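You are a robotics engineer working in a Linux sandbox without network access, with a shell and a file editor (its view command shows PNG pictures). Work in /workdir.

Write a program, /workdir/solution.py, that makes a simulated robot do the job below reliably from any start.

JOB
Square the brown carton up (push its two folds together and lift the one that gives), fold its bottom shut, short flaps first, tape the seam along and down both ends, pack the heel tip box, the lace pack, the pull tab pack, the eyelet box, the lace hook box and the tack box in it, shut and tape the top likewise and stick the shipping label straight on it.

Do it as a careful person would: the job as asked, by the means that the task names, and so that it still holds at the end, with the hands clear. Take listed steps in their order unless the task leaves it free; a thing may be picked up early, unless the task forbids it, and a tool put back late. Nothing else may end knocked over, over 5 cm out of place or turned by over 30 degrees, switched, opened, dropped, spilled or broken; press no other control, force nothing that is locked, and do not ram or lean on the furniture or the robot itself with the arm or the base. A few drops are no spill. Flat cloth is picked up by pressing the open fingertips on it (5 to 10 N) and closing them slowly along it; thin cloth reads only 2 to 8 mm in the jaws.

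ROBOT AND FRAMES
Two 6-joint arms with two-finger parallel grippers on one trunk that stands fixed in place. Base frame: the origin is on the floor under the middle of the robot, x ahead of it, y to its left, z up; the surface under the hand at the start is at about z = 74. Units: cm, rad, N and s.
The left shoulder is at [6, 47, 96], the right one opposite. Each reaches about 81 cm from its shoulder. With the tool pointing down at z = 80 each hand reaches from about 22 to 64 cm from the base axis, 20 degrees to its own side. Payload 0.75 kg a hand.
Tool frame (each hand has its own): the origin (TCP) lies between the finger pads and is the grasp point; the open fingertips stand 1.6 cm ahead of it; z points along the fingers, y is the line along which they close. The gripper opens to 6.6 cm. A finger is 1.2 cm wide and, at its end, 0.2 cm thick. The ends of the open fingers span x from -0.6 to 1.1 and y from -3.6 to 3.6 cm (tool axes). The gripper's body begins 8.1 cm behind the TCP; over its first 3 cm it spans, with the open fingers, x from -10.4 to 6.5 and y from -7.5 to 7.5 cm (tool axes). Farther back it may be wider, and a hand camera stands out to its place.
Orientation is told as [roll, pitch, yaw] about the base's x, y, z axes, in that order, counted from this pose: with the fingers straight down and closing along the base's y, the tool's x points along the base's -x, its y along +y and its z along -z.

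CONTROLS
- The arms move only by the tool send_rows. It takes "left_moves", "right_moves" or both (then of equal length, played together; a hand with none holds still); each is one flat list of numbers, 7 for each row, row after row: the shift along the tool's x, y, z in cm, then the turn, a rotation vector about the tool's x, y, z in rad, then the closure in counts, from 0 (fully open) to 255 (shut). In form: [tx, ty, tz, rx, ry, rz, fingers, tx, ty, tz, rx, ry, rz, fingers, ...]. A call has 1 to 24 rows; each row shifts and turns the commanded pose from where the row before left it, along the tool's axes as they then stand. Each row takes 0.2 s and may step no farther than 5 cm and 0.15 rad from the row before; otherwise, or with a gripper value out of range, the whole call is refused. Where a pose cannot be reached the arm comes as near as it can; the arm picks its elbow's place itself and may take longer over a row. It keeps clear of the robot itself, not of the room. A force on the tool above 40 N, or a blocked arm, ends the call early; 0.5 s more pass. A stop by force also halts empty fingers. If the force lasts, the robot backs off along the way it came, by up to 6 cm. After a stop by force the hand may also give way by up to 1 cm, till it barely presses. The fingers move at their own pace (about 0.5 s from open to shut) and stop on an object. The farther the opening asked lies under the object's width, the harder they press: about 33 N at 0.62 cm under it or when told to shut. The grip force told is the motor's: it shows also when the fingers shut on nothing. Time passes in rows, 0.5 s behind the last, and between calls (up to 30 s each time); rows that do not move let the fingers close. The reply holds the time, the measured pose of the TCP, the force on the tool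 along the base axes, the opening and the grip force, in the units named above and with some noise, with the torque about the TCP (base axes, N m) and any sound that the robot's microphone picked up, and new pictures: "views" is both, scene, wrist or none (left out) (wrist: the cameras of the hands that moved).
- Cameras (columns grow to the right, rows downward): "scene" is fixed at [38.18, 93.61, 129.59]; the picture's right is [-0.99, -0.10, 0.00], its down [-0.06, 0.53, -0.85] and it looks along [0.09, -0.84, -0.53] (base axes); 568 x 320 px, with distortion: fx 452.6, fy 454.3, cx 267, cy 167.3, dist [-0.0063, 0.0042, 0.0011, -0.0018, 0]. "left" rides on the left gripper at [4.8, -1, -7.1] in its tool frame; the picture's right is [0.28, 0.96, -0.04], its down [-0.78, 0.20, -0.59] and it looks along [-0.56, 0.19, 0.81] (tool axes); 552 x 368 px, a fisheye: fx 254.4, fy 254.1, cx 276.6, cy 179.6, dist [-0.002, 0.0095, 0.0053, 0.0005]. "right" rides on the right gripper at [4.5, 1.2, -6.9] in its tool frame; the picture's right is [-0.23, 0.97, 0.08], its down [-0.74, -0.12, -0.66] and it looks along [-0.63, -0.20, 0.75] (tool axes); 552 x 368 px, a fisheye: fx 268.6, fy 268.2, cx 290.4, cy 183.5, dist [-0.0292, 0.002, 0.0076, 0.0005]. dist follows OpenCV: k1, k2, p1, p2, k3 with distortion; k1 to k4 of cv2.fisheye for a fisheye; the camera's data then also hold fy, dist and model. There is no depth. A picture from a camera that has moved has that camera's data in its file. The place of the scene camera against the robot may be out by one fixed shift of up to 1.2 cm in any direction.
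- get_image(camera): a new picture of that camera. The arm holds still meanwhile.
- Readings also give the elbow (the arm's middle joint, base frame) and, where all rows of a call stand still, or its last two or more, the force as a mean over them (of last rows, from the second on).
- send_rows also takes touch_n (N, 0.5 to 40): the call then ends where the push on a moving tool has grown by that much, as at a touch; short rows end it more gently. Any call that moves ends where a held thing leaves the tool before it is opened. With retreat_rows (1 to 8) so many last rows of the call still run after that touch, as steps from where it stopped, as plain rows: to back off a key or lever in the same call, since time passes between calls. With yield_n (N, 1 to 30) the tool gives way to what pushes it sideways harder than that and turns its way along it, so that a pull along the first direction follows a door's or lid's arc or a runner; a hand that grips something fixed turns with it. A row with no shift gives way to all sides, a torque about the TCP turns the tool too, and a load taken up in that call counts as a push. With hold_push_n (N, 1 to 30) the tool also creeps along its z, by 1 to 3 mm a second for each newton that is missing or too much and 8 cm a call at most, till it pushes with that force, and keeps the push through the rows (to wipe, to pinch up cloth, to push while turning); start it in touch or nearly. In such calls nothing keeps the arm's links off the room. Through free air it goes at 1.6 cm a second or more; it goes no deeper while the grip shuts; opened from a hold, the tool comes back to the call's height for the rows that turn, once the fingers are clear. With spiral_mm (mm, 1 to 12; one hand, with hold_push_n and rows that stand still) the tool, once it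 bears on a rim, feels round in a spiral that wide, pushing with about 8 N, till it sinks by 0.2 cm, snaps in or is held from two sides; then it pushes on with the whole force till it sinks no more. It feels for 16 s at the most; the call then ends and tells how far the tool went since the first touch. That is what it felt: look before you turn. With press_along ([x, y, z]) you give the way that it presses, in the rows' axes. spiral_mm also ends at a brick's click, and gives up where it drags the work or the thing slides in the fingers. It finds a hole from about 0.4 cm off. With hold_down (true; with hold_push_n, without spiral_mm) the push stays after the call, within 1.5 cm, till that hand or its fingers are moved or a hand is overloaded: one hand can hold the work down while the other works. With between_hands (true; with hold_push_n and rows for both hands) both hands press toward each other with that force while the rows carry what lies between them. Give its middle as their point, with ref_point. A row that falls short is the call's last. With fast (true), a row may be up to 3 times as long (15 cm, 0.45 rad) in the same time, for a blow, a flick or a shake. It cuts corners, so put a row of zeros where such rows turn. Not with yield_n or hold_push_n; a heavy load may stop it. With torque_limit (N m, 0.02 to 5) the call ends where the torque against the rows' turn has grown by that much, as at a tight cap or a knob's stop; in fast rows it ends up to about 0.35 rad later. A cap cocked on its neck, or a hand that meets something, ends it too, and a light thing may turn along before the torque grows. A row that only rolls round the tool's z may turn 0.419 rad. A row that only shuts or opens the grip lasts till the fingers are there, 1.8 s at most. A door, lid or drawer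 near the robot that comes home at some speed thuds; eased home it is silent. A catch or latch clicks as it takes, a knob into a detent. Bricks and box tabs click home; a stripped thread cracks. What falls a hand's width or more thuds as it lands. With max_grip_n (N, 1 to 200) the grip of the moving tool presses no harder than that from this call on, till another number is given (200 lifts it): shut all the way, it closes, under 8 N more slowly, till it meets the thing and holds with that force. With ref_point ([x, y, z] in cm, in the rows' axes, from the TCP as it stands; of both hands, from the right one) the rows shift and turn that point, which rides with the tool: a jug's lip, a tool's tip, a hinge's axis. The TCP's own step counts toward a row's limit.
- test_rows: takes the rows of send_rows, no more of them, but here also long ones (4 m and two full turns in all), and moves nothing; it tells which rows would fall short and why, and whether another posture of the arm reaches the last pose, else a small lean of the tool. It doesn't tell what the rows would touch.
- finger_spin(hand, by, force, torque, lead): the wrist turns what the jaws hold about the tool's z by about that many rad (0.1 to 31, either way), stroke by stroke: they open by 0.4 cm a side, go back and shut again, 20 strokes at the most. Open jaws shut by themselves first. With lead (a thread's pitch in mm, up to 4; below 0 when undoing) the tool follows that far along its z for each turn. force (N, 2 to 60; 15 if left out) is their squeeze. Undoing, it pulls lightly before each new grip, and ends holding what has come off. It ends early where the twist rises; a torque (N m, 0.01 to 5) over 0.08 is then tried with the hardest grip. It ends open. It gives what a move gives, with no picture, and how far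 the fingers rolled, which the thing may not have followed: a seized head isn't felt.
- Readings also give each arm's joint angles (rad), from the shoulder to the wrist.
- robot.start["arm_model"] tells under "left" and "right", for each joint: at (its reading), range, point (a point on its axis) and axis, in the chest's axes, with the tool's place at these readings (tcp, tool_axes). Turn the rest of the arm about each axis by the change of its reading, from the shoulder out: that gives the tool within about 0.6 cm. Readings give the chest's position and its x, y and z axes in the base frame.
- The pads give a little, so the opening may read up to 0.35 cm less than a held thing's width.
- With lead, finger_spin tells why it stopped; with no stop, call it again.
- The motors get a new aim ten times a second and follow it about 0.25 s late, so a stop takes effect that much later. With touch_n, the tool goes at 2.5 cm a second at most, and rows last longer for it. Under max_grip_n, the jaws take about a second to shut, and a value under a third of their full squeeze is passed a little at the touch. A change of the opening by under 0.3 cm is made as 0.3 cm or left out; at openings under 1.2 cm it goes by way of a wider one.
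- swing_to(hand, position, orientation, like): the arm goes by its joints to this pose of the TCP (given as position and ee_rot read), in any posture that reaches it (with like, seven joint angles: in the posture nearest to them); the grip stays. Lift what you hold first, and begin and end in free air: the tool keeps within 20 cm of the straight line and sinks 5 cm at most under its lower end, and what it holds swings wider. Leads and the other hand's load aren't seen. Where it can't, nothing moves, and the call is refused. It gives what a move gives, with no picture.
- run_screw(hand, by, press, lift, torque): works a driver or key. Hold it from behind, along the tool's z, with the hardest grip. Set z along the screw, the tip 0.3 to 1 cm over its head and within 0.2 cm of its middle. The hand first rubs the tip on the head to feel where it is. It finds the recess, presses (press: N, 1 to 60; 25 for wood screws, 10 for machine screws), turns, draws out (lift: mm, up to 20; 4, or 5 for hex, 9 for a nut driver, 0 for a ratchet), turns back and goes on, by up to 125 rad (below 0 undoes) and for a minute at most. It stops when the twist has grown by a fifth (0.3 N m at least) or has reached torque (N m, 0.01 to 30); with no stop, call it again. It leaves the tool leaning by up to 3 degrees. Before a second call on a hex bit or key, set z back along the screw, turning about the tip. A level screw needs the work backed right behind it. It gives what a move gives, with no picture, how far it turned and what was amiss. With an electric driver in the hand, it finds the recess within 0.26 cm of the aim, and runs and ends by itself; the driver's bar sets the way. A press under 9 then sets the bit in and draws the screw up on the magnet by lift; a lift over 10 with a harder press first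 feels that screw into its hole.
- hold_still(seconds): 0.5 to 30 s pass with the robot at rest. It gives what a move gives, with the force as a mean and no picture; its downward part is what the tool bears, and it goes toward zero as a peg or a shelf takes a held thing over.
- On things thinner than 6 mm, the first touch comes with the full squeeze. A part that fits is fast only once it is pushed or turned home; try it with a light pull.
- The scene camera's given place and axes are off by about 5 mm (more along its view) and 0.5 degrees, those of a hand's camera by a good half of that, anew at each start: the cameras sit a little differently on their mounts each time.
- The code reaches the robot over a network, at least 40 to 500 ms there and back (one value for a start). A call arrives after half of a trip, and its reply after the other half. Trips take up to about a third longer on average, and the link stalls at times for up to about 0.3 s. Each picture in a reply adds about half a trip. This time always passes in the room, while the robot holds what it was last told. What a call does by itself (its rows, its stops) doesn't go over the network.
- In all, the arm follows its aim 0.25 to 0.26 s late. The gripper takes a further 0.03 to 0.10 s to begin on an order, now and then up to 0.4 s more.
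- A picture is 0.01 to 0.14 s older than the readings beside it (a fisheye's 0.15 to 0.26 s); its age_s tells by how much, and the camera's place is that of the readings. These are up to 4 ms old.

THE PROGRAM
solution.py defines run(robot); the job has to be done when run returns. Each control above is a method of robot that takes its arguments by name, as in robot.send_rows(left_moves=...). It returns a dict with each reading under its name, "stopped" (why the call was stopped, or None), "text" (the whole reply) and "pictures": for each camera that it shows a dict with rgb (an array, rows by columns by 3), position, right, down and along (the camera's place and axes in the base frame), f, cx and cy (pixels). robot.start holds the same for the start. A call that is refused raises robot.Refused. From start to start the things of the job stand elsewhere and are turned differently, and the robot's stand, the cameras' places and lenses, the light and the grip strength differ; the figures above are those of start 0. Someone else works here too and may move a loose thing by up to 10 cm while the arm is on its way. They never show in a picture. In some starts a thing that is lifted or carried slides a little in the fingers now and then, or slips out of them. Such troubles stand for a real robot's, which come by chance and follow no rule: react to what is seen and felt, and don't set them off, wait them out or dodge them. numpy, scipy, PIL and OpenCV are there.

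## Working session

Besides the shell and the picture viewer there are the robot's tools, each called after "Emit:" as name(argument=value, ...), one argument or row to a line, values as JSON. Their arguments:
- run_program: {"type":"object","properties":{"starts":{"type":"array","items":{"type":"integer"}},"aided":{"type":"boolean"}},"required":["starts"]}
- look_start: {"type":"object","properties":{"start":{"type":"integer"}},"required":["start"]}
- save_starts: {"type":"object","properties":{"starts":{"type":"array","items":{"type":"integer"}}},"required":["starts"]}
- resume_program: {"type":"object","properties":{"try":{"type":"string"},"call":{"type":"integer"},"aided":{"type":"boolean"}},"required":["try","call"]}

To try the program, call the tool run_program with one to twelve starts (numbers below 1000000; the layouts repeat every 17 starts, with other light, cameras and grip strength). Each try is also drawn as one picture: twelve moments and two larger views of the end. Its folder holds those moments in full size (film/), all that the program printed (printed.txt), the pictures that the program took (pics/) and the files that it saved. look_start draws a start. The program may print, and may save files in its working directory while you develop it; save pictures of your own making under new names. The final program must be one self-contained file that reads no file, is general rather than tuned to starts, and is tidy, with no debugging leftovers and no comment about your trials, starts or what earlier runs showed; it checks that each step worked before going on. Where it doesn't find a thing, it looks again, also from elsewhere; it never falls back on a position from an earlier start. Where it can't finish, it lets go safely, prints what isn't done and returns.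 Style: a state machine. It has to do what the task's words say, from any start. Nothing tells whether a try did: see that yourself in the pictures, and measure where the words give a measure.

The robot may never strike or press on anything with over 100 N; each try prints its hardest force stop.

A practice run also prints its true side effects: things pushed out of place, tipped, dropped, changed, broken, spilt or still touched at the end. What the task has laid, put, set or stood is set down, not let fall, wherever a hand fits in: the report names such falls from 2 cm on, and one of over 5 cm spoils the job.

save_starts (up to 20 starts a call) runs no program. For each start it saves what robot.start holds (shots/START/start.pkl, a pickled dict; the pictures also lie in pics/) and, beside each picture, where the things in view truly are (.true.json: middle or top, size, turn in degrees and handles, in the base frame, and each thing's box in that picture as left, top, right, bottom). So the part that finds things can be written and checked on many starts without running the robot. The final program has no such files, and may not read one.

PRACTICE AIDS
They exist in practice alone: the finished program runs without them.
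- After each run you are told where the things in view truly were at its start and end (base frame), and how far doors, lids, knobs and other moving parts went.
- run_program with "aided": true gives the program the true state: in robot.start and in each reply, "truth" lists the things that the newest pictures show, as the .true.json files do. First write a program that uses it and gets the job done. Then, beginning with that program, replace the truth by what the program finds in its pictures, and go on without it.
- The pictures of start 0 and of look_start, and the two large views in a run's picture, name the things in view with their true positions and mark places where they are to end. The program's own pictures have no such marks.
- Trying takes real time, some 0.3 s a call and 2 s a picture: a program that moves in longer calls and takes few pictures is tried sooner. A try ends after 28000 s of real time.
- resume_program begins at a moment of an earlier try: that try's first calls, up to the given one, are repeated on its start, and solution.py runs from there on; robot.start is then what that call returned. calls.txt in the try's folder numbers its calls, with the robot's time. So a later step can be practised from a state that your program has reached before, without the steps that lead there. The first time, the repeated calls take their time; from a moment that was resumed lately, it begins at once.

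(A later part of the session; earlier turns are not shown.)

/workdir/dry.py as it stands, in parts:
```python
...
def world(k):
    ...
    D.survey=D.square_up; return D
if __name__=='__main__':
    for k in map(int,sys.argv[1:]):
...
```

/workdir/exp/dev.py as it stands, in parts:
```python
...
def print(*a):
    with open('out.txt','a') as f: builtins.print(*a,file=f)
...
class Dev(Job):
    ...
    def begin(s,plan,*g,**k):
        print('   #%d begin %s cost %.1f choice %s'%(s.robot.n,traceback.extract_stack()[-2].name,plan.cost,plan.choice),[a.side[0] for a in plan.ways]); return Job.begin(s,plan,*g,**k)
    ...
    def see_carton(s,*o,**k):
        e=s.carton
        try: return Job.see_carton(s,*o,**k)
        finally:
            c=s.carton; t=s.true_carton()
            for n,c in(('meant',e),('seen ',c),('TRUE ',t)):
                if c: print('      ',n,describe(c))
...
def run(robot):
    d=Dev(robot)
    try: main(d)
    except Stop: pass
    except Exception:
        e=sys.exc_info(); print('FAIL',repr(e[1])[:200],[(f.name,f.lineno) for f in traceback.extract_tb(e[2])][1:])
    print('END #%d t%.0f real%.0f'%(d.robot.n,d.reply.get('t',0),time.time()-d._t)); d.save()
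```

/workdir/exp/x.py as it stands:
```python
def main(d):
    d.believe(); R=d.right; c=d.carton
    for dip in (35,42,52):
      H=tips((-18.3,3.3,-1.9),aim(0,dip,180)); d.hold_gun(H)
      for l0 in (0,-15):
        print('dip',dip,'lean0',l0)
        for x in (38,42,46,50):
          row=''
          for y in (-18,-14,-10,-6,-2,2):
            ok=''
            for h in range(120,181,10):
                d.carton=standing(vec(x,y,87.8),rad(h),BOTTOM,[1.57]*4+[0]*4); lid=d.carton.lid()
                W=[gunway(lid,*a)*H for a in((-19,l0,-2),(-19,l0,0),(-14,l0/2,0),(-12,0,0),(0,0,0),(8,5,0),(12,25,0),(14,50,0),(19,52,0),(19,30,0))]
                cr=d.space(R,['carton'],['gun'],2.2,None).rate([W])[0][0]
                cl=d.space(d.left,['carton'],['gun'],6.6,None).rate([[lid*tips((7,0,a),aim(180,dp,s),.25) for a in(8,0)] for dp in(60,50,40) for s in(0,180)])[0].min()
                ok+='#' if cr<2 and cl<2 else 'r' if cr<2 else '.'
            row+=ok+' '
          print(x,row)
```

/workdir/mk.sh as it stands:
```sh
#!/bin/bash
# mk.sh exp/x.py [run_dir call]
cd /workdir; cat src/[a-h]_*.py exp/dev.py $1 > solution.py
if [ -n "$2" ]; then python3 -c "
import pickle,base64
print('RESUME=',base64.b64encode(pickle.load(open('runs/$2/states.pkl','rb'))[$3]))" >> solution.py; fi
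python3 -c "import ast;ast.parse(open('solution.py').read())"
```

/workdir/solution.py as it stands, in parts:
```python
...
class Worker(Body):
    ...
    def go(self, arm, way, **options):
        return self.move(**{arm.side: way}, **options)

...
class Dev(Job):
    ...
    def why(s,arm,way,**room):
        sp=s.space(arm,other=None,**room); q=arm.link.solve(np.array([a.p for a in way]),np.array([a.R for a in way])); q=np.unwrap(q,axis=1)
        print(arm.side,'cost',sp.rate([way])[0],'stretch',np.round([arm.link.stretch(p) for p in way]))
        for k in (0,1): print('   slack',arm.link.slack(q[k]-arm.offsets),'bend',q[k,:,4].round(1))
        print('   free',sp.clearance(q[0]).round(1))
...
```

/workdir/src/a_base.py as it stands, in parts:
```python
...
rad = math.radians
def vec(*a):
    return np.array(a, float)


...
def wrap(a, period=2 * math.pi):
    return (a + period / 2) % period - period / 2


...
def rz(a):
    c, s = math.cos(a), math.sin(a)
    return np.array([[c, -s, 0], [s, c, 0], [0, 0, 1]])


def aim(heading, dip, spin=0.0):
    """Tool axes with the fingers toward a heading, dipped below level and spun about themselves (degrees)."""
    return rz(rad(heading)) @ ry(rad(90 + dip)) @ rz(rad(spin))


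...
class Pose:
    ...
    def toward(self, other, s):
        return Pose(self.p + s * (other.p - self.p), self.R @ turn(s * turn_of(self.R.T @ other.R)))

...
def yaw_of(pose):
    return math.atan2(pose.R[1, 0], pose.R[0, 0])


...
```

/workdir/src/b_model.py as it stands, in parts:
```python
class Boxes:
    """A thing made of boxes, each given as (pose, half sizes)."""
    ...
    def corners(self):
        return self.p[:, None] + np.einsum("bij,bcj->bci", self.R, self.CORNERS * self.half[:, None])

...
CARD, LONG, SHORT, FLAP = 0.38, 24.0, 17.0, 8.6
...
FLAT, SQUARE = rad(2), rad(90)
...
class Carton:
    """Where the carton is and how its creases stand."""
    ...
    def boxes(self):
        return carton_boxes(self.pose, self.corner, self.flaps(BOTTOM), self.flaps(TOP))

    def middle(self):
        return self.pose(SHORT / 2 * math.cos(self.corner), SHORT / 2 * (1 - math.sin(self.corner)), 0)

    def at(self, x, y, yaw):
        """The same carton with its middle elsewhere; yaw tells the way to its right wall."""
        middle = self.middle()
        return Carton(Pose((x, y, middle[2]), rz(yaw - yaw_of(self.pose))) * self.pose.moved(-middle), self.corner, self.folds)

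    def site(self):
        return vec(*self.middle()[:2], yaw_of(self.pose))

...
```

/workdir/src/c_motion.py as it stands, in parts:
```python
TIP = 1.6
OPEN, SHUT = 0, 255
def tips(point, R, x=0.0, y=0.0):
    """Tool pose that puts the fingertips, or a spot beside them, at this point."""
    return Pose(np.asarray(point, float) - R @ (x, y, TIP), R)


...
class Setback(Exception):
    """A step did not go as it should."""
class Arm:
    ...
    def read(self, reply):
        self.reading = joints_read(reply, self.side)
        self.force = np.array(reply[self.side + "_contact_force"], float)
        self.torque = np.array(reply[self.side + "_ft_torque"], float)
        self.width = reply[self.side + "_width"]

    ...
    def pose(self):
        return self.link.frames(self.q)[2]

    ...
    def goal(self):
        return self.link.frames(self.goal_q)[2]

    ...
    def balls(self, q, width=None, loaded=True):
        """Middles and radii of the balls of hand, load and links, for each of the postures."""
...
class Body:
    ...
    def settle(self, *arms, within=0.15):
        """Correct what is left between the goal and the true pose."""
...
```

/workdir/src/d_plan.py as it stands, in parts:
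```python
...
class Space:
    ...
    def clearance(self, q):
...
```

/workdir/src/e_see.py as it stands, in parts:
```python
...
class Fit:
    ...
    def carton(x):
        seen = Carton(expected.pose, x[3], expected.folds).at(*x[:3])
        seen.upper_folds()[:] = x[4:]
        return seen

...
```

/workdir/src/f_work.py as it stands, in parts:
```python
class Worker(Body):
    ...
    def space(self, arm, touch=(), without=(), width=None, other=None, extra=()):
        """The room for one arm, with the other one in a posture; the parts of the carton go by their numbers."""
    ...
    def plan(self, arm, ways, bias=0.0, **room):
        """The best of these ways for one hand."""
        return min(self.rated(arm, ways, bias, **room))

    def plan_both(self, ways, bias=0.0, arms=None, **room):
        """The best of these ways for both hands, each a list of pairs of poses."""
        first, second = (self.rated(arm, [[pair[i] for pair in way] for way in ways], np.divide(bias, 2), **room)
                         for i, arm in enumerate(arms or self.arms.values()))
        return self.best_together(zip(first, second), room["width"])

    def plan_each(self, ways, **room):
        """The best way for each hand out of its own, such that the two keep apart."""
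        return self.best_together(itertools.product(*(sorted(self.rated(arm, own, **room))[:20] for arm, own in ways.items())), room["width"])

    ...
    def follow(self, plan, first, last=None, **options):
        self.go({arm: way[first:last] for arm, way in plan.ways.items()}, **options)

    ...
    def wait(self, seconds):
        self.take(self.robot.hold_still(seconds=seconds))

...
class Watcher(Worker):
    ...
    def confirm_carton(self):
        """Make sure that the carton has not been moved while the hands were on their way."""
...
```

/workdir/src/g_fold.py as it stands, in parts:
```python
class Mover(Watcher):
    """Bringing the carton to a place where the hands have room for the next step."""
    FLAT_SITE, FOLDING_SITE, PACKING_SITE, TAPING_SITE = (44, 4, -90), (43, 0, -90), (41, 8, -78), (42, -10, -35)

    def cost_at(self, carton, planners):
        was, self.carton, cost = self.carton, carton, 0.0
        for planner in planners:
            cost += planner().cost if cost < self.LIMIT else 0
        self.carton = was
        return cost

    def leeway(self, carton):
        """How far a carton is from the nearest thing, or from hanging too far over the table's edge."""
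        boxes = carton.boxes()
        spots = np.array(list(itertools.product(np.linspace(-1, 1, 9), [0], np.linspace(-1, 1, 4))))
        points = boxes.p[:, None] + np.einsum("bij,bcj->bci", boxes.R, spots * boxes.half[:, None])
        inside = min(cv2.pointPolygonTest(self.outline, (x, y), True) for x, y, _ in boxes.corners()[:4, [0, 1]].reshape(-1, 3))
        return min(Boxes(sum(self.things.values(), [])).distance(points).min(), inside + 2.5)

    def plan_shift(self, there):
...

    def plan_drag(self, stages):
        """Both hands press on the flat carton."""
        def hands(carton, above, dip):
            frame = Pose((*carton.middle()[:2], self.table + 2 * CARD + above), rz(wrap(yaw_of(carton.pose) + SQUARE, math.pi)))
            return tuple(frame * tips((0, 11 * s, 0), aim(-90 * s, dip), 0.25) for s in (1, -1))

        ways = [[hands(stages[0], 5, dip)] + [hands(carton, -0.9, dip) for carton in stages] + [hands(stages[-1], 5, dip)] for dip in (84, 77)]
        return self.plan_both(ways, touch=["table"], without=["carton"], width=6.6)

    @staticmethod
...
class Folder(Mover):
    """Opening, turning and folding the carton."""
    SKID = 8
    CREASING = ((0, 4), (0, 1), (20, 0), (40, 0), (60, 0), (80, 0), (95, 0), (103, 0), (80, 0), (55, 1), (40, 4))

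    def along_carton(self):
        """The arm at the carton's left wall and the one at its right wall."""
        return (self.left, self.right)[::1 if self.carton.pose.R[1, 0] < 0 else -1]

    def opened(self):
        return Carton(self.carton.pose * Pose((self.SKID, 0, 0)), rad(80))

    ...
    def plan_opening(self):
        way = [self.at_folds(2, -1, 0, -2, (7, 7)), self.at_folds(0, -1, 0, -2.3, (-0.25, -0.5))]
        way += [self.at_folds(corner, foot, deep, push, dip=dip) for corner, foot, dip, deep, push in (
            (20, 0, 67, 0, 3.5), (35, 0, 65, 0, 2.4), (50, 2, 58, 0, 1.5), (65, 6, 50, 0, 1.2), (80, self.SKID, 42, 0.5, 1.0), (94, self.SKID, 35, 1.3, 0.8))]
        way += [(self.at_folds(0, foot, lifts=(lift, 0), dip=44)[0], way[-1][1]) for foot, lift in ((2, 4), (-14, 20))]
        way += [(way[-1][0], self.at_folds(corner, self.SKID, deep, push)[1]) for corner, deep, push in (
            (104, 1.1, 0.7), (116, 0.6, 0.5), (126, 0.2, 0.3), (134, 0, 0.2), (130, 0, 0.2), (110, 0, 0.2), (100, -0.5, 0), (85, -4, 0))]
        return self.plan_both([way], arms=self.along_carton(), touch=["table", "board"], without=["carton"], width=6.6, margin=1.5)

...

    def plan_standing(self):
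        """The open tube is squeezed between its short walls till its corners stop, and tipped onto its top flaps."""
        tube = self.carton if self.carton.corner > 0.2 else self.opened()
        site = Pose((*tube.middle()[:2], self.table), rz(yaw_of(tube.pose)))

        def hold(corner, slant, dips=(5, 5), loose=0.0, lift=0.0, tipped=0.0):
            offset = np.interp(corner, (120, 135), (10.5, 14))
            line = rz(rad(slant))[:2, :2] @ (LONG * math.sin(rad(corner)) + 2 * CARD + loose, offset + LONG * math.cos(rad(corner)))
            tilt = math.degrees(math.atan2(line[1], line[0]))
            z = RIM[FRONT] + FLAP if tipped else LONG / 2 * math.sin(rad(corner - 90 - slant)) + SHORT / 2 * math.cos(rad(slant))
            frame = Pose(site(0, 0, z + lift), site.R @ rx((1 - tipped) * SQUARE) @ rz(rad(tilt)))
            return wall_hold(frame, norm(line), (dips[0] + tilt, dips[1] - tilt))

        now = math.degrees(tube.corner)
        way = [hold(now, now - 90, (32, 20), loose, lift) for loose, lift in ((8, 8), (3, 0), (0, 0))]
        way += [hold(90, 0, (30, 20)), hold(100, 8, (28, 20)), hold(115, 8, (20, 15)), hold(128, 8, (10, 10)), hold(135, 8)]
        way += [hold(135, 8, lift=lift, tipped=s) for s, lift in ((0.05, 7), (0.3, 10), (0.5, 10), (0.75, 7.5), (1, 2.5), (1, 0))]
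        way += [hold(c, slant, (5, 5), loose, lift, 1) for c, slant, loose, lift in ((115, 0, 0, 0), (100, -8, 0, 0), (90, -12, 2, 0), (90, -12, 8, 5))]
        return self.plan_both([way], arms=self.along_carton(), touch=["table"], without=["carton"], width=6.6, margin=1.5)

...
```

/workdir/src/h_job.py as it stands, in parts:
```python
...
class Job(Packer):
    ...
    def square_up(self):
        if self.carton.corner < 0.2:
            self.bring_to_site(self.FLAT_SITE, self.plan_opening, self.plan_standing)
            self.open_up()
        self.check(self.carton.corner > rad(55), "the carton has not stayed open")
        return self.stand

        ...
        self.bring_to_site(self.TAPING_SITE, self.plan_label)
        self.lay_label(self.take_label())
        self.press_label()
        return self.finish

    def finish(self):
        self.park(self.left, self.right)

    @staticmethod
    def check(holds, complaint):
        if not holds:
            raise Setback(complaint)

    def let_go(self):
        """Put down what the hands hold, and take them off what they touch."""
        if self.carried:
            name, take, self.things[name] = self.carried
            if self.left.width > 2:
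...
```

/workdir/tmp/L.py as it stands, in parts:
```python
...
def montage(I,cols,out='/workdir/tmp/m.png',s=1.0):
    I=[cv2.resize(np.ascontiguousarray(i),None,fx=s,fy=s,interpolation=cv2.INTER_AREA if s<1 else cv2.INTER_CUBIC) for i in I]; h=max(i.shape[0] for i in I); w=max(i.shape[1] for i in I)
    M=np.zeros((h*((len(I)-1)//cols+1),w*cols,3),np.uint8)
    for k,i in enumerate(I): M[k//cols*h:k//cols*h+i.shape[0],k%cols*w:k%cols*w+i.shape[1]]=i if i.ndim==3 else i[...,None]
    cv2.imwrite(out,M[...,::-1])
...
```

```bash
cd /workdir && cat > exp/all.py <<'E'
def main(d): d.run()
E
cat > exp/until_short.py <<'E'
Dev.until=lambda s: s.state=='shut_long_flaps'
def main(d): d.run()
E
./mk.sh exp/until_short.py; (python3 dry.py 1 2 3 4 5 6 7 8 > tmp/dry_a.txt 2>&1 &) ; python3 dry.py 9 10 11 12 13 14 15 16 > tmp/dry_b.txt 2>&1; sleep 20; grep -E "####|!!|finish|Error|cost ([5-9]|[0-9][0-9])\." tmp/dry_a.txt tmp/dry_b.txt | cut -c10-200
```

```text
.txt:#### layout 1
.txt:!! #0 square_up the hands have no room to work [('square_up', 1888), ('open_up', 1377), ('begin', 2044), ('begin', 1087)]
.txt:#### layout 2
.txt:!! #0 square_up the hands have no room to work [('square_up', 1888), ('open_up', 1377), ('begin', 2044), ('begin', 1087)]
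.txt:#### layout 3
.txt:   #7 begin open_up cost 5.5 choice 0 ['l', 'r']
.txt:== finish #215 t703 real13 cpu16
.txt:#### layout 4
.txt:   #7 begin open_up cost 5.4 choice 0 ['l', 'r']
.txt:!! #39 shut_long_flaps the hands have no room to work [('shut_long_flaps', 1911), ('fold_long', 1510), ('begin', 2044), ('begin', 1087)]
.txt:#### layout 5
.txt:   #0 begin open_up cost 5.5 choice 0 ['l', 'r']
.txt:== finish #216 t715 real24 cpu44
.txt:#### layout 6
.txt:!! #0 square_up the hands have no room to work [('square_up', 1888), ('open_up', 1377), ('begin', 2044), ('begin', 1087)]
.txt:#### layout 7
.txt:   #7 begin open_up cost 5.6 choice 0 ['l', 'r']
.txt:== finish #228 t747 real25 cpu70
.txt:#### layout 8
.txt:   #0 begin open_up cost 18.6 choice 0 ['l', 'r']
.txt:!! #0 square_up the hands have no room to work [('square_up', 1888), ('open_up', 1377), ('begin', 2044), ('begin', 1087)]
.txt:#### layout 9
.txt:!! #0 square_up the hands have no room to work [('square_up', 1888), ('open_up', 1377), ('begin', 2044), ('begin', 1087)]
.txt:#### layout 10
.txt:   #7 begin open_up cost 18.6 choice 0 ['l', 'r']
.txt:!! #7 square_up the hands have no room to work [('square_up', 1888), ('open_up', 1377), ('begin', 2044), ('begin', 1087)]
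.txt:#### layout 11
.txt:   #0 begin shift cost 7.1 choice 1 ['l', 'r']
.txt:   #8 begin open_up cost 5.4 choice 0 ['l', 'r']
.txt:== finish #229 t737 real39 cpu41
.txt:#### layout 12
.txt:   #0 begin open_up cost 7.2 choice 0 ['l', 'r']
.txt:   #197 begin take_label cost 5.2 choice 7 ['r']
.txt:== finish #218 t704 real25 cpu66
.txt:#### layout 13
.txt:   #0 begin open_up cost 33.6 choice 0 ['l', 'r']
.txt:!! #0 square_up the hands have no room to work [('square_up', 1888), ('open_up', 1377), ('begin', 2044), ('begin', 1087)]
.txt:#### layout 14
.txt:   #7 begin open_up cost 5.4 choice 0 ['l', 'r']
.txt:   #118 begin pack_item cost 11.6 choice 90 ['l']
.txt:== finish #232 t743 real29 cpu96
.txt:#### layout 15
.txt:   #7 begin open_up cost 5.4 choice 0 ['l', 'r']
.txt:== finish #214 t701 real14 cpu110
.txt:#### layout 16
.txt:   #0 begin open_up cost 5.9 choice 0 ['l', 'r']
.txt:!! #41 tape the hands have no room to work [('tape', 1916), ('take_gun', 1585), ('begin', 2044), ('begin', 1087)]
```

```bash
cd /workdir && cat > tmp/t1.py <<'E'
import sys; sys.path.insert(0,'/workdir'); from dry import *
for k in map(int,sys.argv[1:]):
    D=world(k); print('##',k,D.carton.site()*(1,1,57.3),'leeway',D.leeway(D.carton), 'outline',D.outline.reshape(-1,2).min(0),D.outline.reshape(-1,2).max(0))
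    print({n:(g[0][0].p[:2].round(),round(math.degrees(yaw_of(g[0][0])))) for n,g in D.things.items() if n in('board','gun','feeder','leaflet')})
    if k==0:
        p=D.plan_opening()
        for a in p.ways: D.why(a,p.ways[a],touch=["table", "board"], without=["carton"], width=6.6)
E
python3 tmp/t1.py 0 1 2 3 4 5 6 7 8 9 10 11 12 13 14 15 16
```

```text
## 0 [ 41.9    1.11 -88.01] leeway 5.1000633 outline [ 21.5  -68.81] [112.5   60.19]
{'leaflet': (array([91.,  1.]), -13), 'board': (array([63., 36.]), -132), 'gun': (array([ 30., -34.]), -7), 'feeder': (array([ 65., -43.]), 1)}
left cost [5.29] stretch [39. 38. 39. 38. 38. 39. 40. 39. 37. 37. 37. 37. 37. 37. 37. 37. 37. 37.]
   slack [0.76 0.67 0.66 0.66 0.62 0.56 0.5  0.45 0.68 0.79 0.79 0.79 0.79 0.79 0.79 0.79 0.79 0.79] bend [0.7 0.6 0.6 0.6 0.6 0.6 0.7 0.8 0.8 1.2 1.2 1.2 1.2 1.2 1.2 1.2 1.2 1.2]
   slack [0.48 0.64 0.63 0.66 0.62 0.56 0.5  0.45 0.68 0.58 0.58 0.58 0.58 0.58 0.58 0.58 0.58 0.58] bend [-0.7 -0.6 -0.6 -0.6 -0.6 -0.6 -0.7 -0.8 -0.8 -1.2 -1.2 -1.2 -1.2 -1.2 -1.2 -1.2 -1.2 -1.2]
   free [ 4.8  3.5  3.4  3.4  3.1  2.6  1.3 -0.   3.6  6.2  6.2  6.2  6.2  6.2  6.2  6.2  6.2  6.2]
right cost [0.6] stretch [44. 43. 46. 48. 48. 49. 50. 52. 52. 52. 53. 54. 55. 56. 56. 54. 53. 52.]
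   slack [0.64 0.59 0.57 0.54 0.52 0.51 0.47 0.41 0.41 0.41 0.38 0.33 0.29 0.27 0.28 0.35 0.38 0.42] bend [0.8 0.7 0.8 0.9 1.  1.1 1.1 1.1 1.1 1.1 1.1 1.1 1.1 1.  1.1 1.1 1.1 1.2]
   slack [0.16 0.02 0.27 0.27 0.25 0.24 0.22 0.22 0.22 0.22 0.24 0.27 0.29 0.27 0.28 0.25 0.23 0.21] bend [-0.8 -0.7 -0.8 -0.9 -1.  -1.1 -1.1 -1.1 -1.1 -1.1 -1.1 -1.1 -1.1 -1.  -1.1 -1.1 -1.1 -1.2]
   free [4.2 1.3 3.3 3.7 4.1 4.4 4.2 3.6 3.6 3.6 3.1 2.5 1.9 1.4 1.7 2.9 3.5 4.4]
## 1 [ 45.51   8.02 -77.01] leeway 0.776157 outline [ 21.56 -56.27] [115.56  77.73]
{'leaflet': (array([79.,  8.]), 19), 'board': (array([32., 44.]), 30), 'gun': (array([ 41., -28.]), 33), 'feeder': (array([ 76., -24.]), 12)}
## 2 [ 44.38   4.62 -68.01] leeway 1.1015701 outline [ 21.47 -62.05] [114.47  67.95]
{'leaflet': (array([86., 19.]), 17), 'board': (array([35., 36.]), 104), 'gun': (array([ 37., -34.]), -9), 'feeder': (array([ 74., -33.]), -5)}
## 3 [ 44.     0.71 -90.01] leeway 1.8122778 outline [ 27.01 -57.27] [110.01  65.73]
{'leaflet': (array([93., 13.]), 0), 'board': (array([58., 42.]), 174), 'gun': (array([ 40., -27.]), -11), 'feeder': (array([ 75., -28.]), -11)}
## 4 [  47.52    3.38 -107.01] leeway 1.0733215 outline [ 24.29 -66.73] [117.29  58.27]
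{'leaflet': (array([93., -8.]), -14), 'board': (array([66., 36.]), 97), 'gun': (array([ 37., -39.]), 19), 'feeder': (array([ 69., -41.]), -6)}
## 5 [ 41.52  -4.21 -98.01] leeway 1.5151627 outline [ 22.16 -67.14] [111.16  65.86]
{'leaflet': (array([81.,  5.]), -3), 'board': (array([48., 38.]), -160), 'gun': (array([ 48., -43.]), 43), 'feeder': (array([ 79., -34.]), 34)}
## 6 [ 37.13  10.12 -72.01] leeway 1.5502663 outline [ 22.23 -55.21] [104.23  74.79]
{'leaflet': (array([73., 11.]), 7), 'board': (array([40., 48.]), -1), 'gun': (array([ 39., -37.]), 78), 'feeder': (array([ 66., -23.]), 29)}
## 7 [ 45.57  -9.33 -71.01] leeway 3.349403 outline [ 21.59 -70.55] [115.59  60.45]
{'leaflet': (array([85.,  6.]), 1), 'board': (array([45., 32.]), 138), 'gun': (array([ 44., -38.]), -7), 'feeder': (array([ 78., -34.]), 41)}
## 8 [ 45.16 -13.94 -76.01] leeway 3.3612304 outline [ 22.45 -74.91] [115.45  56.09]
{'leaflet': (array([98., -5.]), 19), 'board': (array([55., 31.]), 19), 'gun': (array([ 45., -42.]), -11), 'feeder': (array([ 80., -36.]), 4)}
## 9 [  45.24   -3.56 -114.01] leeway 3.0187416 outline [ 22.18 -73.16] [115.18  57.84]
{'leaflet': (array([ 85., -11.]), -24), 'board': (array([59., 33.]), -52), 'gun': (array([ 30., -42.]), 24), 'feeder': (array([ 66., -47.]), -37)}
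## 10 [ 44.77  -9.21 -78.01] leeway 1.0694524 outline [ 22.09 -68.39] [115.09  60.61]
{'leaflet': (array([87.,  3.]), 7), 'board': (array([38., 28.]), -174), 'gun': (array([ 50., -47.]), 58), 'feeder': (array([ 79., -34.]), -10)}
## 11 [ 41.45  -0.06 -60.  ] leeway 4.537112 outline [ 21.53 -60.38] [111.53  69.62]
{'leaflet': (array([79.,  6.]), 28), 'board': (array([42., 41.]), 8), 'gun': (array([ 44., -41.]), 39), 'feeder': (array([ 76., -30.]), 34)}
## 12 [ 46.51  -7.57 -94.01] leeway 7.1992865 outline [ 25.79 -72.57] [109.79  51.43]
{'leaflet': (array([88., -9.]), 9), 'board': (array([43., 33.]), 93), 'gun': (array([ 40., -51.]), 41), 'feeder': (array([ 71., -42.]), 3)}
## 13 [ 46.14 -14.03 -83.01] leeway 3.9678824 outline [ 24.71 -75.74] [114.71  50.26]
{'leaflet': (array([ 95., -12.]), -9), 'board': (array([59., 26.]), -164), 'gun': (array([ 35., -45.]), -12), 'feeder': (array([ 73., -45.]), -13)}
## 14 [ 48.26  -0.96 -95.01] leeway 3.0717542 outline [ 26.63 -62.72] [117.63  69.28]
{'leaflet': (array([93.,  1.]), 1), 'board': (array([68., 40.]), -178), 'gun': (array([ 40., -28.]), -19), 'feeder': (array([ 77., -36.]), -8)}
## 15 [ 44.96   1.82 -93.01] leeway 2.241781 outline [ 21.59 -54.29] [110.59  71.71]
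{'leaflet': (array([88., 17.]), 17), 'board': (array([39., 38.]), 94), 'gun': (array([ 41., -34.]), 25), 'feeder': (array([ 75., -22.]), 4)}
## 16 [ 38.63  -9.99 -81.01] leeway 3.5329688 outline [ 21.44 -69.05] [108.44  59.95]
{'leaflet': (array([79.,  7.]), 12), 'board': (array([40., 36.]), 28), 'gun': (array([ 41., -41.]), 7), 'feeder': (array([ 76., -35.]), 5)}
```

```bash
cd /workdir && cat > tmp/plot.py <<'E'
import sys; sys.path.insert(0,'/workdir'); from dry import *
def plot(D,tag='',plan=None,s=3.0):
    im=np.full((int(85*s),int(130*s),3),255,np.uint8)
    px=lambda p:np.int32(np.c_[(65-p[:,1])*s,(100-p[:,0])*s])
    cv2.polylines(im,[px(D.outline.reshape(-1,2))],True,(150,150,150))
    def box(parts,col):
        for c in Boxes(parts).corners(): cv2.polylines(im,[cv2.convexHull(px(c))],True,col)
    for n,g in D.things.items(): box(g,{'gun':(255,0,0),'board':(100,100,100),'feeder':(0,0,255),'leaflet':(0,160,160)}.get(n,(0,160,0)))
    box(D.carton.boxes().parts,(170,110,30))
    if plan:
        for a,q in plan.angles.items():
            c,r=a.balls(q,plan.width)
            for cc in c:
                for p,rr,z in zip(px(cc),r,cc[:,2]):
                    if z-rr<D.table+7: cv2.circle(im,tuple(map(int,p)),max(1,int(rr*s)),(255,0,255))
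    cv2.putText(im,str(tag),(5,20),0,0.6,(0,0,0),2); return im
if __name__=='__main__':
    montage([plot(world(k),k) for k in range(17)],5,s=1)
E
python3 tmp/plot.py
```

```text
(no output)
```

View /workdir/tmp/m.png

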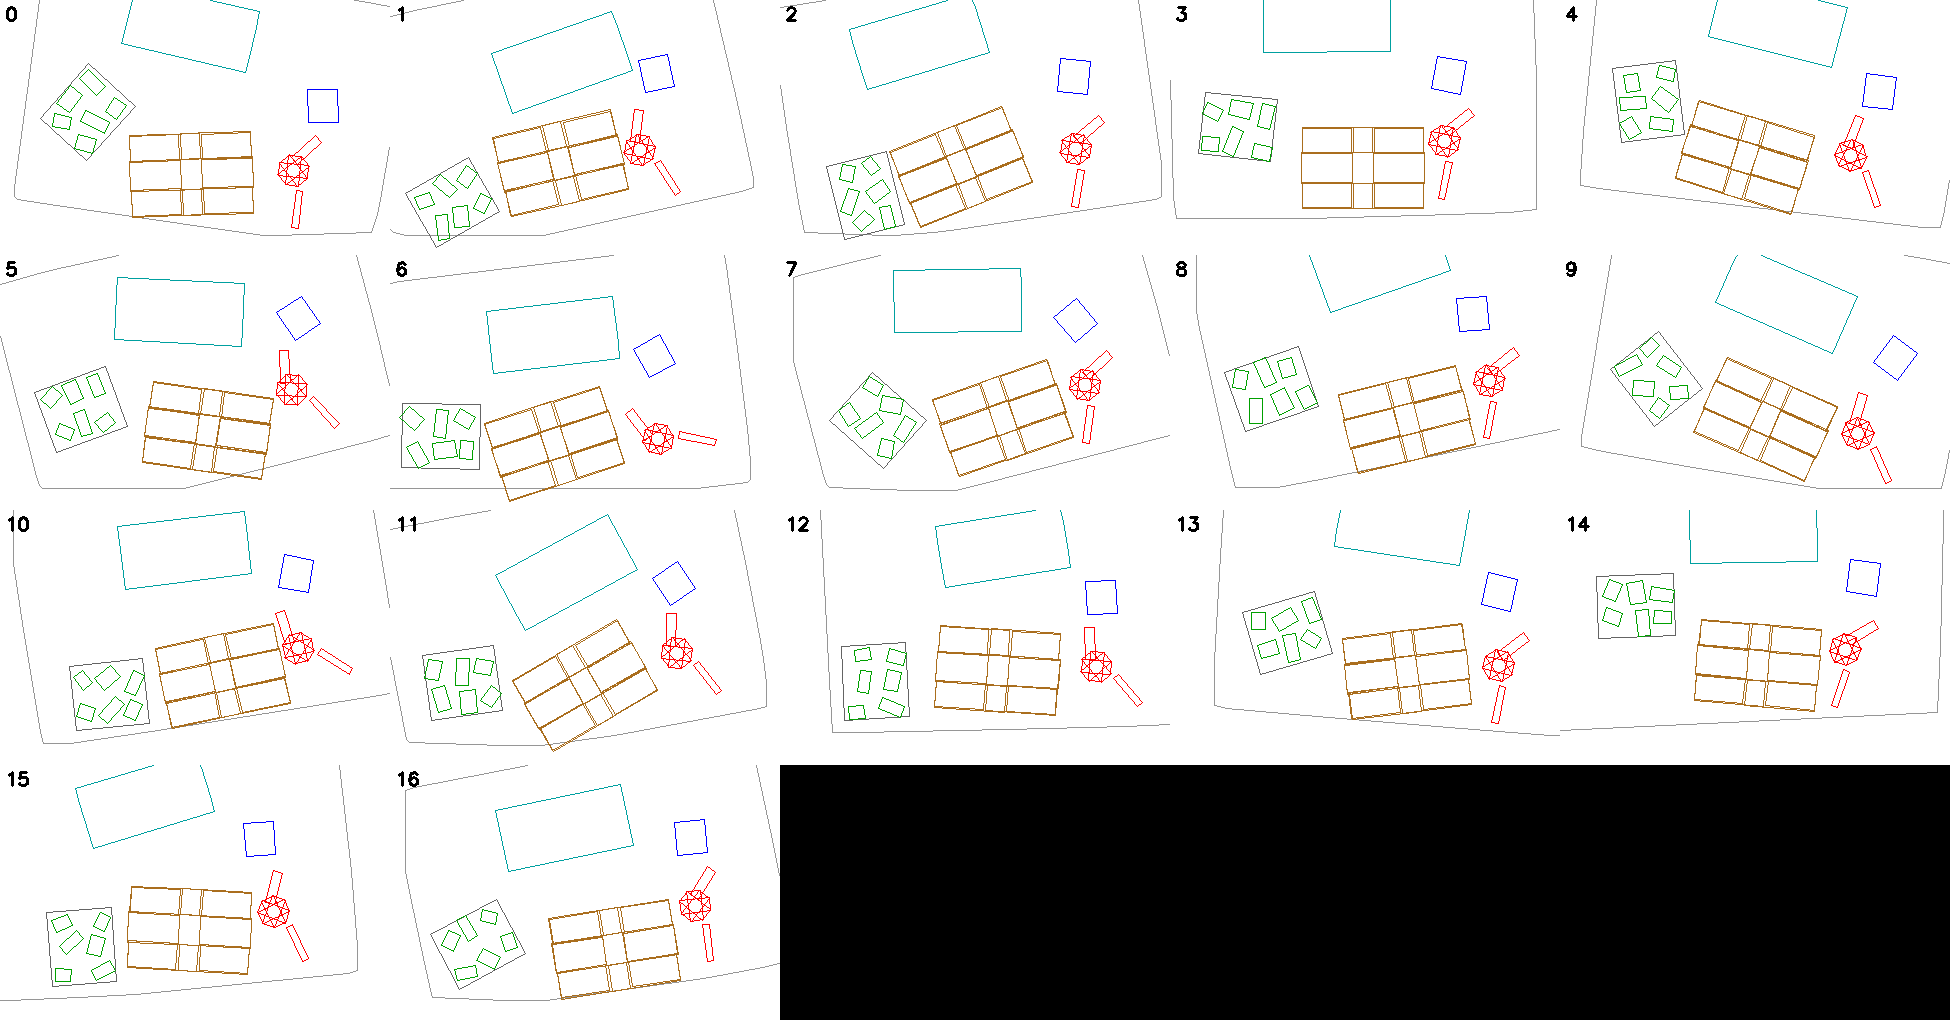

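```bash
cd /workdir && sed -i 's/touch=\["table", "board"\], without=\["carton"\], width=6.6, margin=1.5)/touch=["board"], without=["carton", "table"], width=6.6, margin=1.5)/' src/g_fold.py && cat > tmp/t2.py <<'E'
import sys; sys.path.insert(0,'/workdir'); from dry import *
for k in map(int,sys.argv[1:]):
    D=world(k); c0=D.carton; print('##',k,c0.site()*(1,1,57.3),'open %.1f stand %.1f'%(D.plan_opening().cost,D.plan_standing().cost)); R=[]
    for x in range(34,58,4):
      for y in range(-14,19,4):
        for a in range(-140,-39,12):
            there=c0.at(x,y,rad(a))
            if D.leeway(there)<1: continue
            o=D.cost_at(there,[D.plan_opening])
            if o<10: R.append((o+D.cost_at(there,[D.plan_standing]),o,x,y,a))
    R.sort(); print(len(R),sum(r[0]<5 for r in R))
    for r in R[:4]:
        there=c0.at(r[2],r[3],rad(r[4])); print('  ',np.array(r),'drag %.1f'%D.plan_shift(there).cost,'way',np.array([D.leeway(c0.toward(there,s)) for s in (0,.25,.5,.75,1)]))
E
(python3 tmp/t2.py 1 2 6 8 > tmp/a.txt &); python3 tmp/t2.py 9 10 13 11; sleep 5; cat tmp/a.txt
```

```text
## 9 [  45.24   -3.56 -114.01] open inf stand inf
17 10
   [  0.67   0.29  42.    -2.   -80.  ] drag 27.8 way [ 3.02  2.39  1.82 -0.17  1.14]
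   [  0.69   0.28  34.     2.   -92.  ] drag 27.7 way [3.02 2.55 1.4  1.21 2.65]
   [  1.01   0.58  38.     2.   -80.  ] drag 27.8 way [ 3.02  2.14  0.34 -0.18  1.83]
   [  1.1    0.36  34.    -2.   -92.  ] drag 27.7 way [3.02 3.35 3.23 3.05 3.33]
## 10 [ 44.77  -9.21 -78.01] open 76.6 stand 3.6
2 2
   [  1.7    1.25  38.   -10.   -80.  ] drag 4.0 way [1.07 1.28 1.38 1.63 1.55]
   [  2.38   1.95  34.   -10.   -80.  ] drag 4.0 way [1.07 1.39 1.99 2.18 1.05]
## 13 [ 46.14 -14.03 -83.01] open 33.6 stand 11.0
15 9
   [  0.86   0.37  34.    -6.   -92.  ] drag inf way [3.97 1.94 0.27 0.98 1.25]
   [  1.07   0.66  38.    -6.   -80.  ] drag inf way [ 3.97  1.48 -0.19  0.77  1.17]
   [  1.11   0.48  34.   -10.   -92.  ] drag inf way [3.97 2.93 2.2  2.18 1.59]
   [  1.15   0.74  38.   -10.   -80.  ] drag inf way [3.97 2.48 1.   1.6  1.5 ]
## 11 [ 41.45  -0.06 -60.  ] open inf stand inf
20 17
   [  0.73   0.3   38.    -2.   -92.  ] drag 6.7 way [4.54 5.84 5.91 5.01 2.87]
   [  0.92   0.32  42.    -2.   -92.  ] drag 7.5 way [4.54 5.98 5.53 4.46 3.06]
   [  1.     0.48  34.    -2.   -92.  ] drag 6.7 way [4.54 5.7  6.58 5.29 3.52]
   [  1.02   0.48  34.    -6.   -92.  ] drag 6.8 way [4.54 5.89 4.8  2.3  1.53]
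## 1 [ 45.51   8.02 -77.01] open inf stand 4.0
0 0
## 2 [ 44.38   4.62 -68.01] open inf stand inf
25 14
   [  0.72   0.27  42.    -2.   -92.  ] drag 29.3 way [1.1  3.73 4.83 5.13 5.67]
   [  0.82   0.37  38.    -2.   -92.  ] drag 28.8 way [1.1  3.48 4.54 4.6  4.84]
   [  0.9    0.42  34.    -2.   -92.  ] drag 28.8 way [1.1  3.24 4.08 4.4  3.  ]
   [  1.16   0.7   38.    -2.   -80.  ] drag 28.8 way [1.1  2.91 4.7  6.   7.01]
## 6 [ 37.13  10.12 -72.01] open inf stand 3.9
4 2
   [   3.52    3.     34.     10.   -104.  ] drag 14.6 way [1.55 2.71 3.73 2.11 3.17]
   [   4.06    3.62   38.     10.   -116.  ] drag 14.6 way [1.55 3.22 2.68 1.05 1.12]
   [  5.55   4.26  34.    10.   -80.  ] drag 14.6 way [1.55 1.83 2.14 2.48 2.84]
   [  5.84   4.69  34.    10.   -92.  ] drag 14.6 way [1.55 2.24 3.1  3.94 2.86]
## 8 [ 45.16 -13.94 -76.01] open 15.1 stand 5.0
17 12
   [  0.67   0.25  38.    -6.   -92.  ] drag 24.2 way [3.36 5.79 4.31 2.95 1.16]
   [  1.02   0.55  42.   -10.   -80.  ] drag 24.2 way [3.36 4.48 5.51 4.64 3.76]
   [  1.02   0.61  38.    -6.   -80.  ] drag 24.2 way [3.36 5.23 3.05 1.12 1.35]
   [  1.11   0.7   38.   -10.   -80.  ] drag 24.2 way [3.36 4.7  5.02 4.1  3.68]
```

```bash
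cd /workdir && python3 - <<'E'
s=open('src/g_fold.py').read()
a=s.index('    def plan_drag'); b=s.index('    @staticmethod\n    def pinches')
s=s[:a]+'''    def plan_drag(self, stages):
        """Both hands press on the flat carton."""
        frames = [Pose((*carton.middle()[:2], self.table + 2 * CARD + above), rz(wrap(yaw_of(carton.pose) + SQUARE, math.pi)))
                  for carton, above in [(stages[0], 5)] + [(carton, -0.9) for carton in stages] + [(stages[-1], 5)]]
        ways = {arm: [[frame * tips((x, -arm.link.sign * y, 0), aim(arm.link.sign * heading, 79), 0.25) for frame in frames]
                      for x in (0, -8) for y in (12, 17) for heading in (90, 45)] for arm in self.arms.values()}
        return self.plan_each(ways, bias=np.repeat((0, 1), 4), touch=["table"], without=["carton"], width=6.6)

'''+s[b:]
a=s.index('    def opened'); b=s.index('    def plan_standing')
s=s[:a]+'''    def opened(self, skid):
        return Carton(self.carton.pose * Pose((skid, 0, 0)), rad(80))

    def at_folds(self, finger, corner, foot=0.0, deep=0.0, push=0.0, lifts=(-0.25, 0.0), dip=67):
        """One hand as a stop at the fold that stays down, and one astride the fold that gives, a finger (1 or -1) so deep under it."""
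        site = Pose((*self.carton.pose(-LONG / 2, SHORT / 2, 0)[:2], self.table), rz(yaw_of(self.carton.pose)))
        c, s = math.cos(rad(corner)), math.sin(rad(corner))
        fold = vec(foot + LONG + (SHORT - deep) * c + CARD * s - push, 0, CARD + (SHORT - deep) * s - CARD * c + lifts[1])
        return (site * tips((foot, 0, CARD + lifts[0]), aim(0, dip), -0.25),
                site * tips(fold, aim(180, np.interp(corner, (90, 140), (70, 52)), -90 * finger), 0.25, 3.3 * finger))

    def plan_opening(self):
        """The carton skids toward the lifting hand as it opens; the cost takes in standing it up from there."""
        plans = []
        for finger, skid in itertools.product((-1, 1), (8, 13)):
            hands = lambda *stage, **more: self.at_folds(finger, *stage, **more)
            way = [hands(2, -1, 0, -1.6, (7, 7)), hands(0, -1, 0, -1.6, (-0.25, -0.5))]
            way += [hands(corner, share * skid, deep, push, dip=dip) for corner, share, dip, deep, push in self.RISING]
            way += [(hands(0, skid - back, lifts=(lift, 0), dip=44)[0], way[-1][1]) for back, lift in ((6, 4), (22, 20))]
            way += [(way[-1][0], hands(corner, skid, deep, push)[1]) for corner, deep, push in self.BENDING]
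            plan = self.plan_both([way], 0.2 * (finger + 1) + 0.1 * (skid - 8), self.along_carton(),
                                  touch=["board"], without=["carton", "table"], width=6.6, margin=1.5)
            plan.choice = finger, skid
            plan.cost += self.cost_at(self.opened(skid), [self.plan_standing] * (plan.cost < self.LIMIT))
            plans.append(plan)
        return min(plans)

    def open_up(self):
        """Push the folds together, lift the one that gives, and bend the creases past square so that they stay."""
        plan, flat = self.plan_opening(), self.carton
        finger, skid = plan.choice
        stop, lifter = arms = self.along_carton()
        squeeze = lambda: (lifter.pose.p - lifter.goal.p - stop.pose.p + stop.goal.p) @ flat.pose.R[:, 0]
        play = lambda pairs, pace: self.go(dict(zip(arms, map(list, zip(*pairs)))), pace=pace)
        self.begin(plan, OPEN)
        self.confirm_carton()
        self.follow(plan, 1, 2, pace=1.2)
        floor = lifter.pose(0.25, 3.3 * finger, TIP)[2] - self.table
        for high, push in ((0.75, 3.8), (0.5, 4.4), (1.0, 4.4)):
            play([self.at_folds(finger, 0, 0, 0, -1, (-0.3, floor + high))], 1.2)
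            self.settle(lifter, within=0.1)
            play([self.at_folds(finger, 0, 0, 0, 2.4, (-0.3, floor + high))], 0.6)
            print("   pinch", floor, squeeze())
            if squeeze() < 0.7:
                continue
            rising = [self.at_folds(finger, corner, 0, 0, push - less, (-0.3, floor + 0.8)) for corner, less in ((3, 0.8), (10, 0))]
            rising += list(zip(*plan.ways.values()))[2:4]
            play(rising[:1], 0.5)
            play(rising[1:], 0.8)
            print("   given", squeeze())
            if squeeze() < 3.1:
                break
            play(rising[::-1], 2.0)
        else:
            raise Setback("the fold does not give")
        self.carton = self.opened(skid)
        self.follow(plan, 4, 8, pace=1.2)
        self.follow(plan, 8, 10)
        self.follow(plan, 10, 14, pace=1.2)
        self.wait(5)
        self.follow(plan, 14, pace=1.2)
        self.see_carton(flat)

'''+s[b:]
s=s.replace('''    SKID = 8
''','''    RISING = ((20, 0, 67, 0, 3.5), (35, 0, 65, 0, 2.4), (50, 0.25, 58, 0, 1.5), (65, 0.7, 50, 0, 1.2), (80, 1, 42, 0.5, 1.0), (94, 1, 37, 1.3, 0.8))
    BENDING = ((104, 1.1, 0.7), (116, 0.6, 0.5), (126, 0.2, 0.3), (134, 0, 0.2), (130, 0, 0.2), (110, 0, 0.2), (100, -0.5, 0), (85, -4, 0))
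''')
s=s.replace('''        tube = self.carton if self.carton.corner > 0.2 else self.opened()
''','''        tube = self.carton
''')
s=s.replace("[self.plan_standing] * (plan.cost < self.LIMIT)","[self.plan_standing] * int(plan.cost < self.LIMIT)")
s=s.replace("(44, 4, -90), (43, 0, -90)","(41, -2, -90), (43, 0, -90)")
open('src/g_fold.py','w').write(s)
s=open('src/h_job.py').read()
s=s.replace("self.plan_opening, self.plan_standing)","self.plan_opening)")
open('src/h_job.py','w').write(s)
E
cat > tmp/t2.py <<'E'
import sys; sys.path.insert(0,'/workdir'); from dry import *
for k in map(int,sys.argv[1:]):
    D=world(k); c0=D.carton; print('##',k,c0.site()*(1,1,57.3),'open %.1f'%(D.plan_opening().cost)); R=[]
    for x in range(34,54,4):
      for y in range(-14,19,4):
        for a in range(-130,-59,10):
            there=c0.at(x,y,rad(a))
            if D.leeway(there)<1: continue
            D.carton=there; p=D.plan_opening(); D.carton=c0
            if p.cost<14: R.append((p.cost,x,y,a,*p.choice))
    R.sort(); print(len(R),sum(r[0]<5 for r in R))
    for r in R[:4]:
        there=c0.at(r[1],r[2],rad(r[3])); print('  ',np.array(r),'drag %.1f'%D.plan_shift(there).cost,'way',np.array([D.leeway(c0.toward(there,s)) for s in (0,.25,.5,.75,1)]))
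E
(python3 tmp/t2.py 1 2 6 8 > tmp/a.txt &); time python3 tmp/t2.py 9 10 13 11; sleep 5; cat tmp/a.txt
```

```text
## 9 [  45.24   -3.56 -114.01] open inf
24 16
   [  0.67  42.    -2.   -80.    -1.     8.  ] drag 1.1 way [ 3.02  2.39  1.82 -0.17  1.14]
   [  0.69  34.     2.   -90.    -1.     8.  ] drag 3.1 way [3.02 2.6  1.42 1.33 1.97]
   [  0.92  38.     2.   -80.    -1.     8.  ] drag 1.9 way [ 3.02  2.14  0.34 -0.18  1.83]
   [   1.07   34.      2.   -100.     -1.      8.  ] drag 1.3 way [3.02 2.53 2.08 0.88 2.4 ]
## 10 [ 44.77  -9.21 -78.01] open 70.9
4 2
   [  1.7  38.  -10.  -80.   -1.    8. ] drag 0.4 way [1.07 1.28 1.38 1.63 1.55]
   [  1.92  34.   -10.   -80.    -1.     8.  ] drag 0.4 way [1.07 1.39 1.99 2.18 1.05]
   [  5.13  38.    -6.   -80.    -1.    13.  ] drag 0.5 way [1.07 2.25 2.85 1.97 1.1 ]
   [  6.39  42.    -6.   -90.    -1.    13.  ] drag 0.6 way [1.07 1.85 2.51 2.68 1.18]
## 13 [ 46.14 -14.03 -83.01] open 19.1
14 7
   [  1.07  38.    -6.   -80.    -1.     8.  ] drag 4.1 way [ 3.97  1.48 -0.19  0.77  1.17]
   [  1.12  38.   -10.   -80.    -1.     8.  ] drag 4.1 way [3.97 2.48 1.   1.6  1.5 ]
   [  1.82  34.   -14.   -90.    -1.     8.  ] drag 6.2 way [3.97 3.85 3.94 3.64 1.22]
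   [  1.94  42.    -6.   -70.    -1.     8.  ] drag 2.5 way [ 3.97  1.16 -0.19  0.38  1.63]
## 11 [ 41.45  -0.06 -60.  ] open inf
30 22
   [  0.71  38.    -2.   -90.    -1.     8.  ] drag 1.3 way [4.54 5.77 5.98 5.26 3.32]
   [  0.93  34.    -2.   -90.    -1.     8.  ] drag 1.6 way [4.54 5.63 6.6  5.67 4.19]
   [  0.98  34.    -6.   -90.    -1.     8.  ] drag 1.9 way [4.54 5.91 4.84 2.8  1.53]
   [   1.21   38.     -2.   -100.     -1.      8.  ] drag 1.5 way [4.54 6.15 5.71 3.98 2.84]
## 1 [ 45.51   8.02 -77.01] open inf
0 0
## 2 [ 44.38   4.62 -68.01] open 17.0
39 28
   [  0.78  38.    -6.   -90.    -1.     8.  ] drag 1.5 way [1.1  4.41 6.57 5.64 2.25]
   [  0.88  34.    -2.   -90.    -1.     8.  ] drag 3.2 way [1.1  3.2  4.15 4.77 3.67]
   [   1.01   38.     -2.   -100.     -1.      8.  ] drag 3.2 way [1.1  3.64 3.56 3.48 3.87]
   [  1.02  42.    -2.   -90.    -1.     8.  ] drag 1.3 way [1.1  3.69 5.04 5.4  5.95]
## 6 [ 37.13  10.12 -72.01] open 12.0
10 6
   [   1.94   34.     10.   -110.     -1.      8.  ] drag 3.3 way [1.55 2.97 3.3  2.35 1.8 ]
   [   2.34   38.     10.   -110.     -1.     13.  ] drag 1.7 way [1.55 2.95 3.28 1.29 1.65]
   [  2.89  34.    10.   -80.    -1.     8.  ] drag 1.4 way [1.55 1.83 2.14 2.48 2.84]
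   [   3.26   34.     10.   -100.     -1.     13.  ] drag 1.7 way [1.55 2.54 3.88 2.66 2.75]
## 8 [ 45.16 -13.94 -76.01] open 10.5
24 17
   [  0.66  38.    -6.   -90.    -1.     8.  ] drag 1.4 way [3.36 5.71 4.15 2.72 1.58]
   [  0.78  42.    -6.   -90.    -1.     8.  ] drag 1.4 way [3.36 5.85 4.53 2.88 1.31]
   [  0.93  42.   -10.   -80.    -1.     8.  ] drag 1.4 way [3.36 4.48 5.51 4.64 3.76]
   [  0.96  38.   -10.   -90.    -1.     8.  ] drag 1.4 way [3.36 5.23 5.77 3.74 1.  ]
real	0m4.112s
user	0m4.073s
sys	0m0.036s
```

```bash
cd /workdir && cat > tmp/t3.py <<'E'
import sys; sys.path.insert(0,'/workdir'); from dry import *
from plot import plot
D=world(1); c0=D.carton; I=[]
for site in ((37,6,-85),(36,4,-80),(38,6,-100),(42,6,-115)):
    D.carton=c0.at(site[0],site[1],rad(site[2])); print(site,'leeway',D.leeway(D.carton))
    pb=D.plan_both; keep=[]
    def spy(ways,*a,**k):
        p=pb(ways,*a,**k); keep.append((ways,k,p)); return p
    D.plan_both=spy; p=D.plan_opening(); del D.plan_both
    print([round(float(x[2].cost),1) for x in keep])
    ways,k,p=min((x for x in keep if len(x[0][0])==18 and 'board' in x[1]['touch']),key=lambda x:x[2].cost); k=dict(k); k.pop('margin'); k.pop('arms',0)
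    for i,a in enumerate(D.along_carton()): 
        sp=D.space(a,**k); print(a.side,sp.clearance(p.angles[a]).round(1))
    I.append(plot(D,site,p,5))
montage(I,2)
E
python3 tmp/t3.py
```

```text
(37, 6, -85) leeway -0.1261239
[18.2, 1.8, 0.4, 19.0, 2.5, 0.4]
left [5.2 1.4 2.1 1.9 0.9 2.1 2.9 2.6 2.7 6.7 6.7 6.7 6.7 6.7 6.7 6.7 6.7 6.7]
right [4.3 1.8 3.3 3.7 4.3 4.8 4.9 4.4 4.4 4.4 4.1 3.7 3.3 3.  3.2 4.  4.4 5.1]
(36, 4, -80) leeway -0.7708497
[4.9, 2.4, 1.8, 0.5, 5.4, 2.4, 2.2, 0.5]
left [6.  2.2 2.4 2.1 1.8 3.5 3.  2.7 4.5 6.7 6.7 6.7 6.7 6.7 6.7 6.7 6.7 6.7]
right [4.3 1.2 3.5 3.9 4.4 4.9 4.9 4.5 4.5 4.5 4.3 4.  3.7 3.3 3.5 4.3 4.6 5.2]
(38, 6, -100) leeway -1.1632981
[0.7, 0.4, 1.2, 0.5, 1.3, 0.4, 1.8, 0.5]
left [4.8 2.2 2.3 1.9 1.3 2.9 2.5 2.3 2.5 5.3 5.3 5.3 5.3 5.3 5.3 5.3 5.3 5.3]
right [5.  3.6 4.  4.3 4.7 4.9 4.7 3.9 3.9 3.9 3.6 3.  2.5 2.1 2.3 3.4 3.9 4.9]
(42, 6, -115) leeway -0.8806672
[2.1, 0.8, 2.8, 1.3, 2.6, 0.8, 3.3, 1.3]
left [2.6 1.8 1.8 1.8 1.7 1.5 1.3 1.2 1.8 1.7 1.7 1.7 1.7 1.7 1.7 1.7 1.7 1.7]
right [5.  3.7 3.9 4.2 4.6 4.8 4.5 3.6 3.6 3.6 3.2 2.6 2.  1.6 1.8 3.  3.6 4.7]
```

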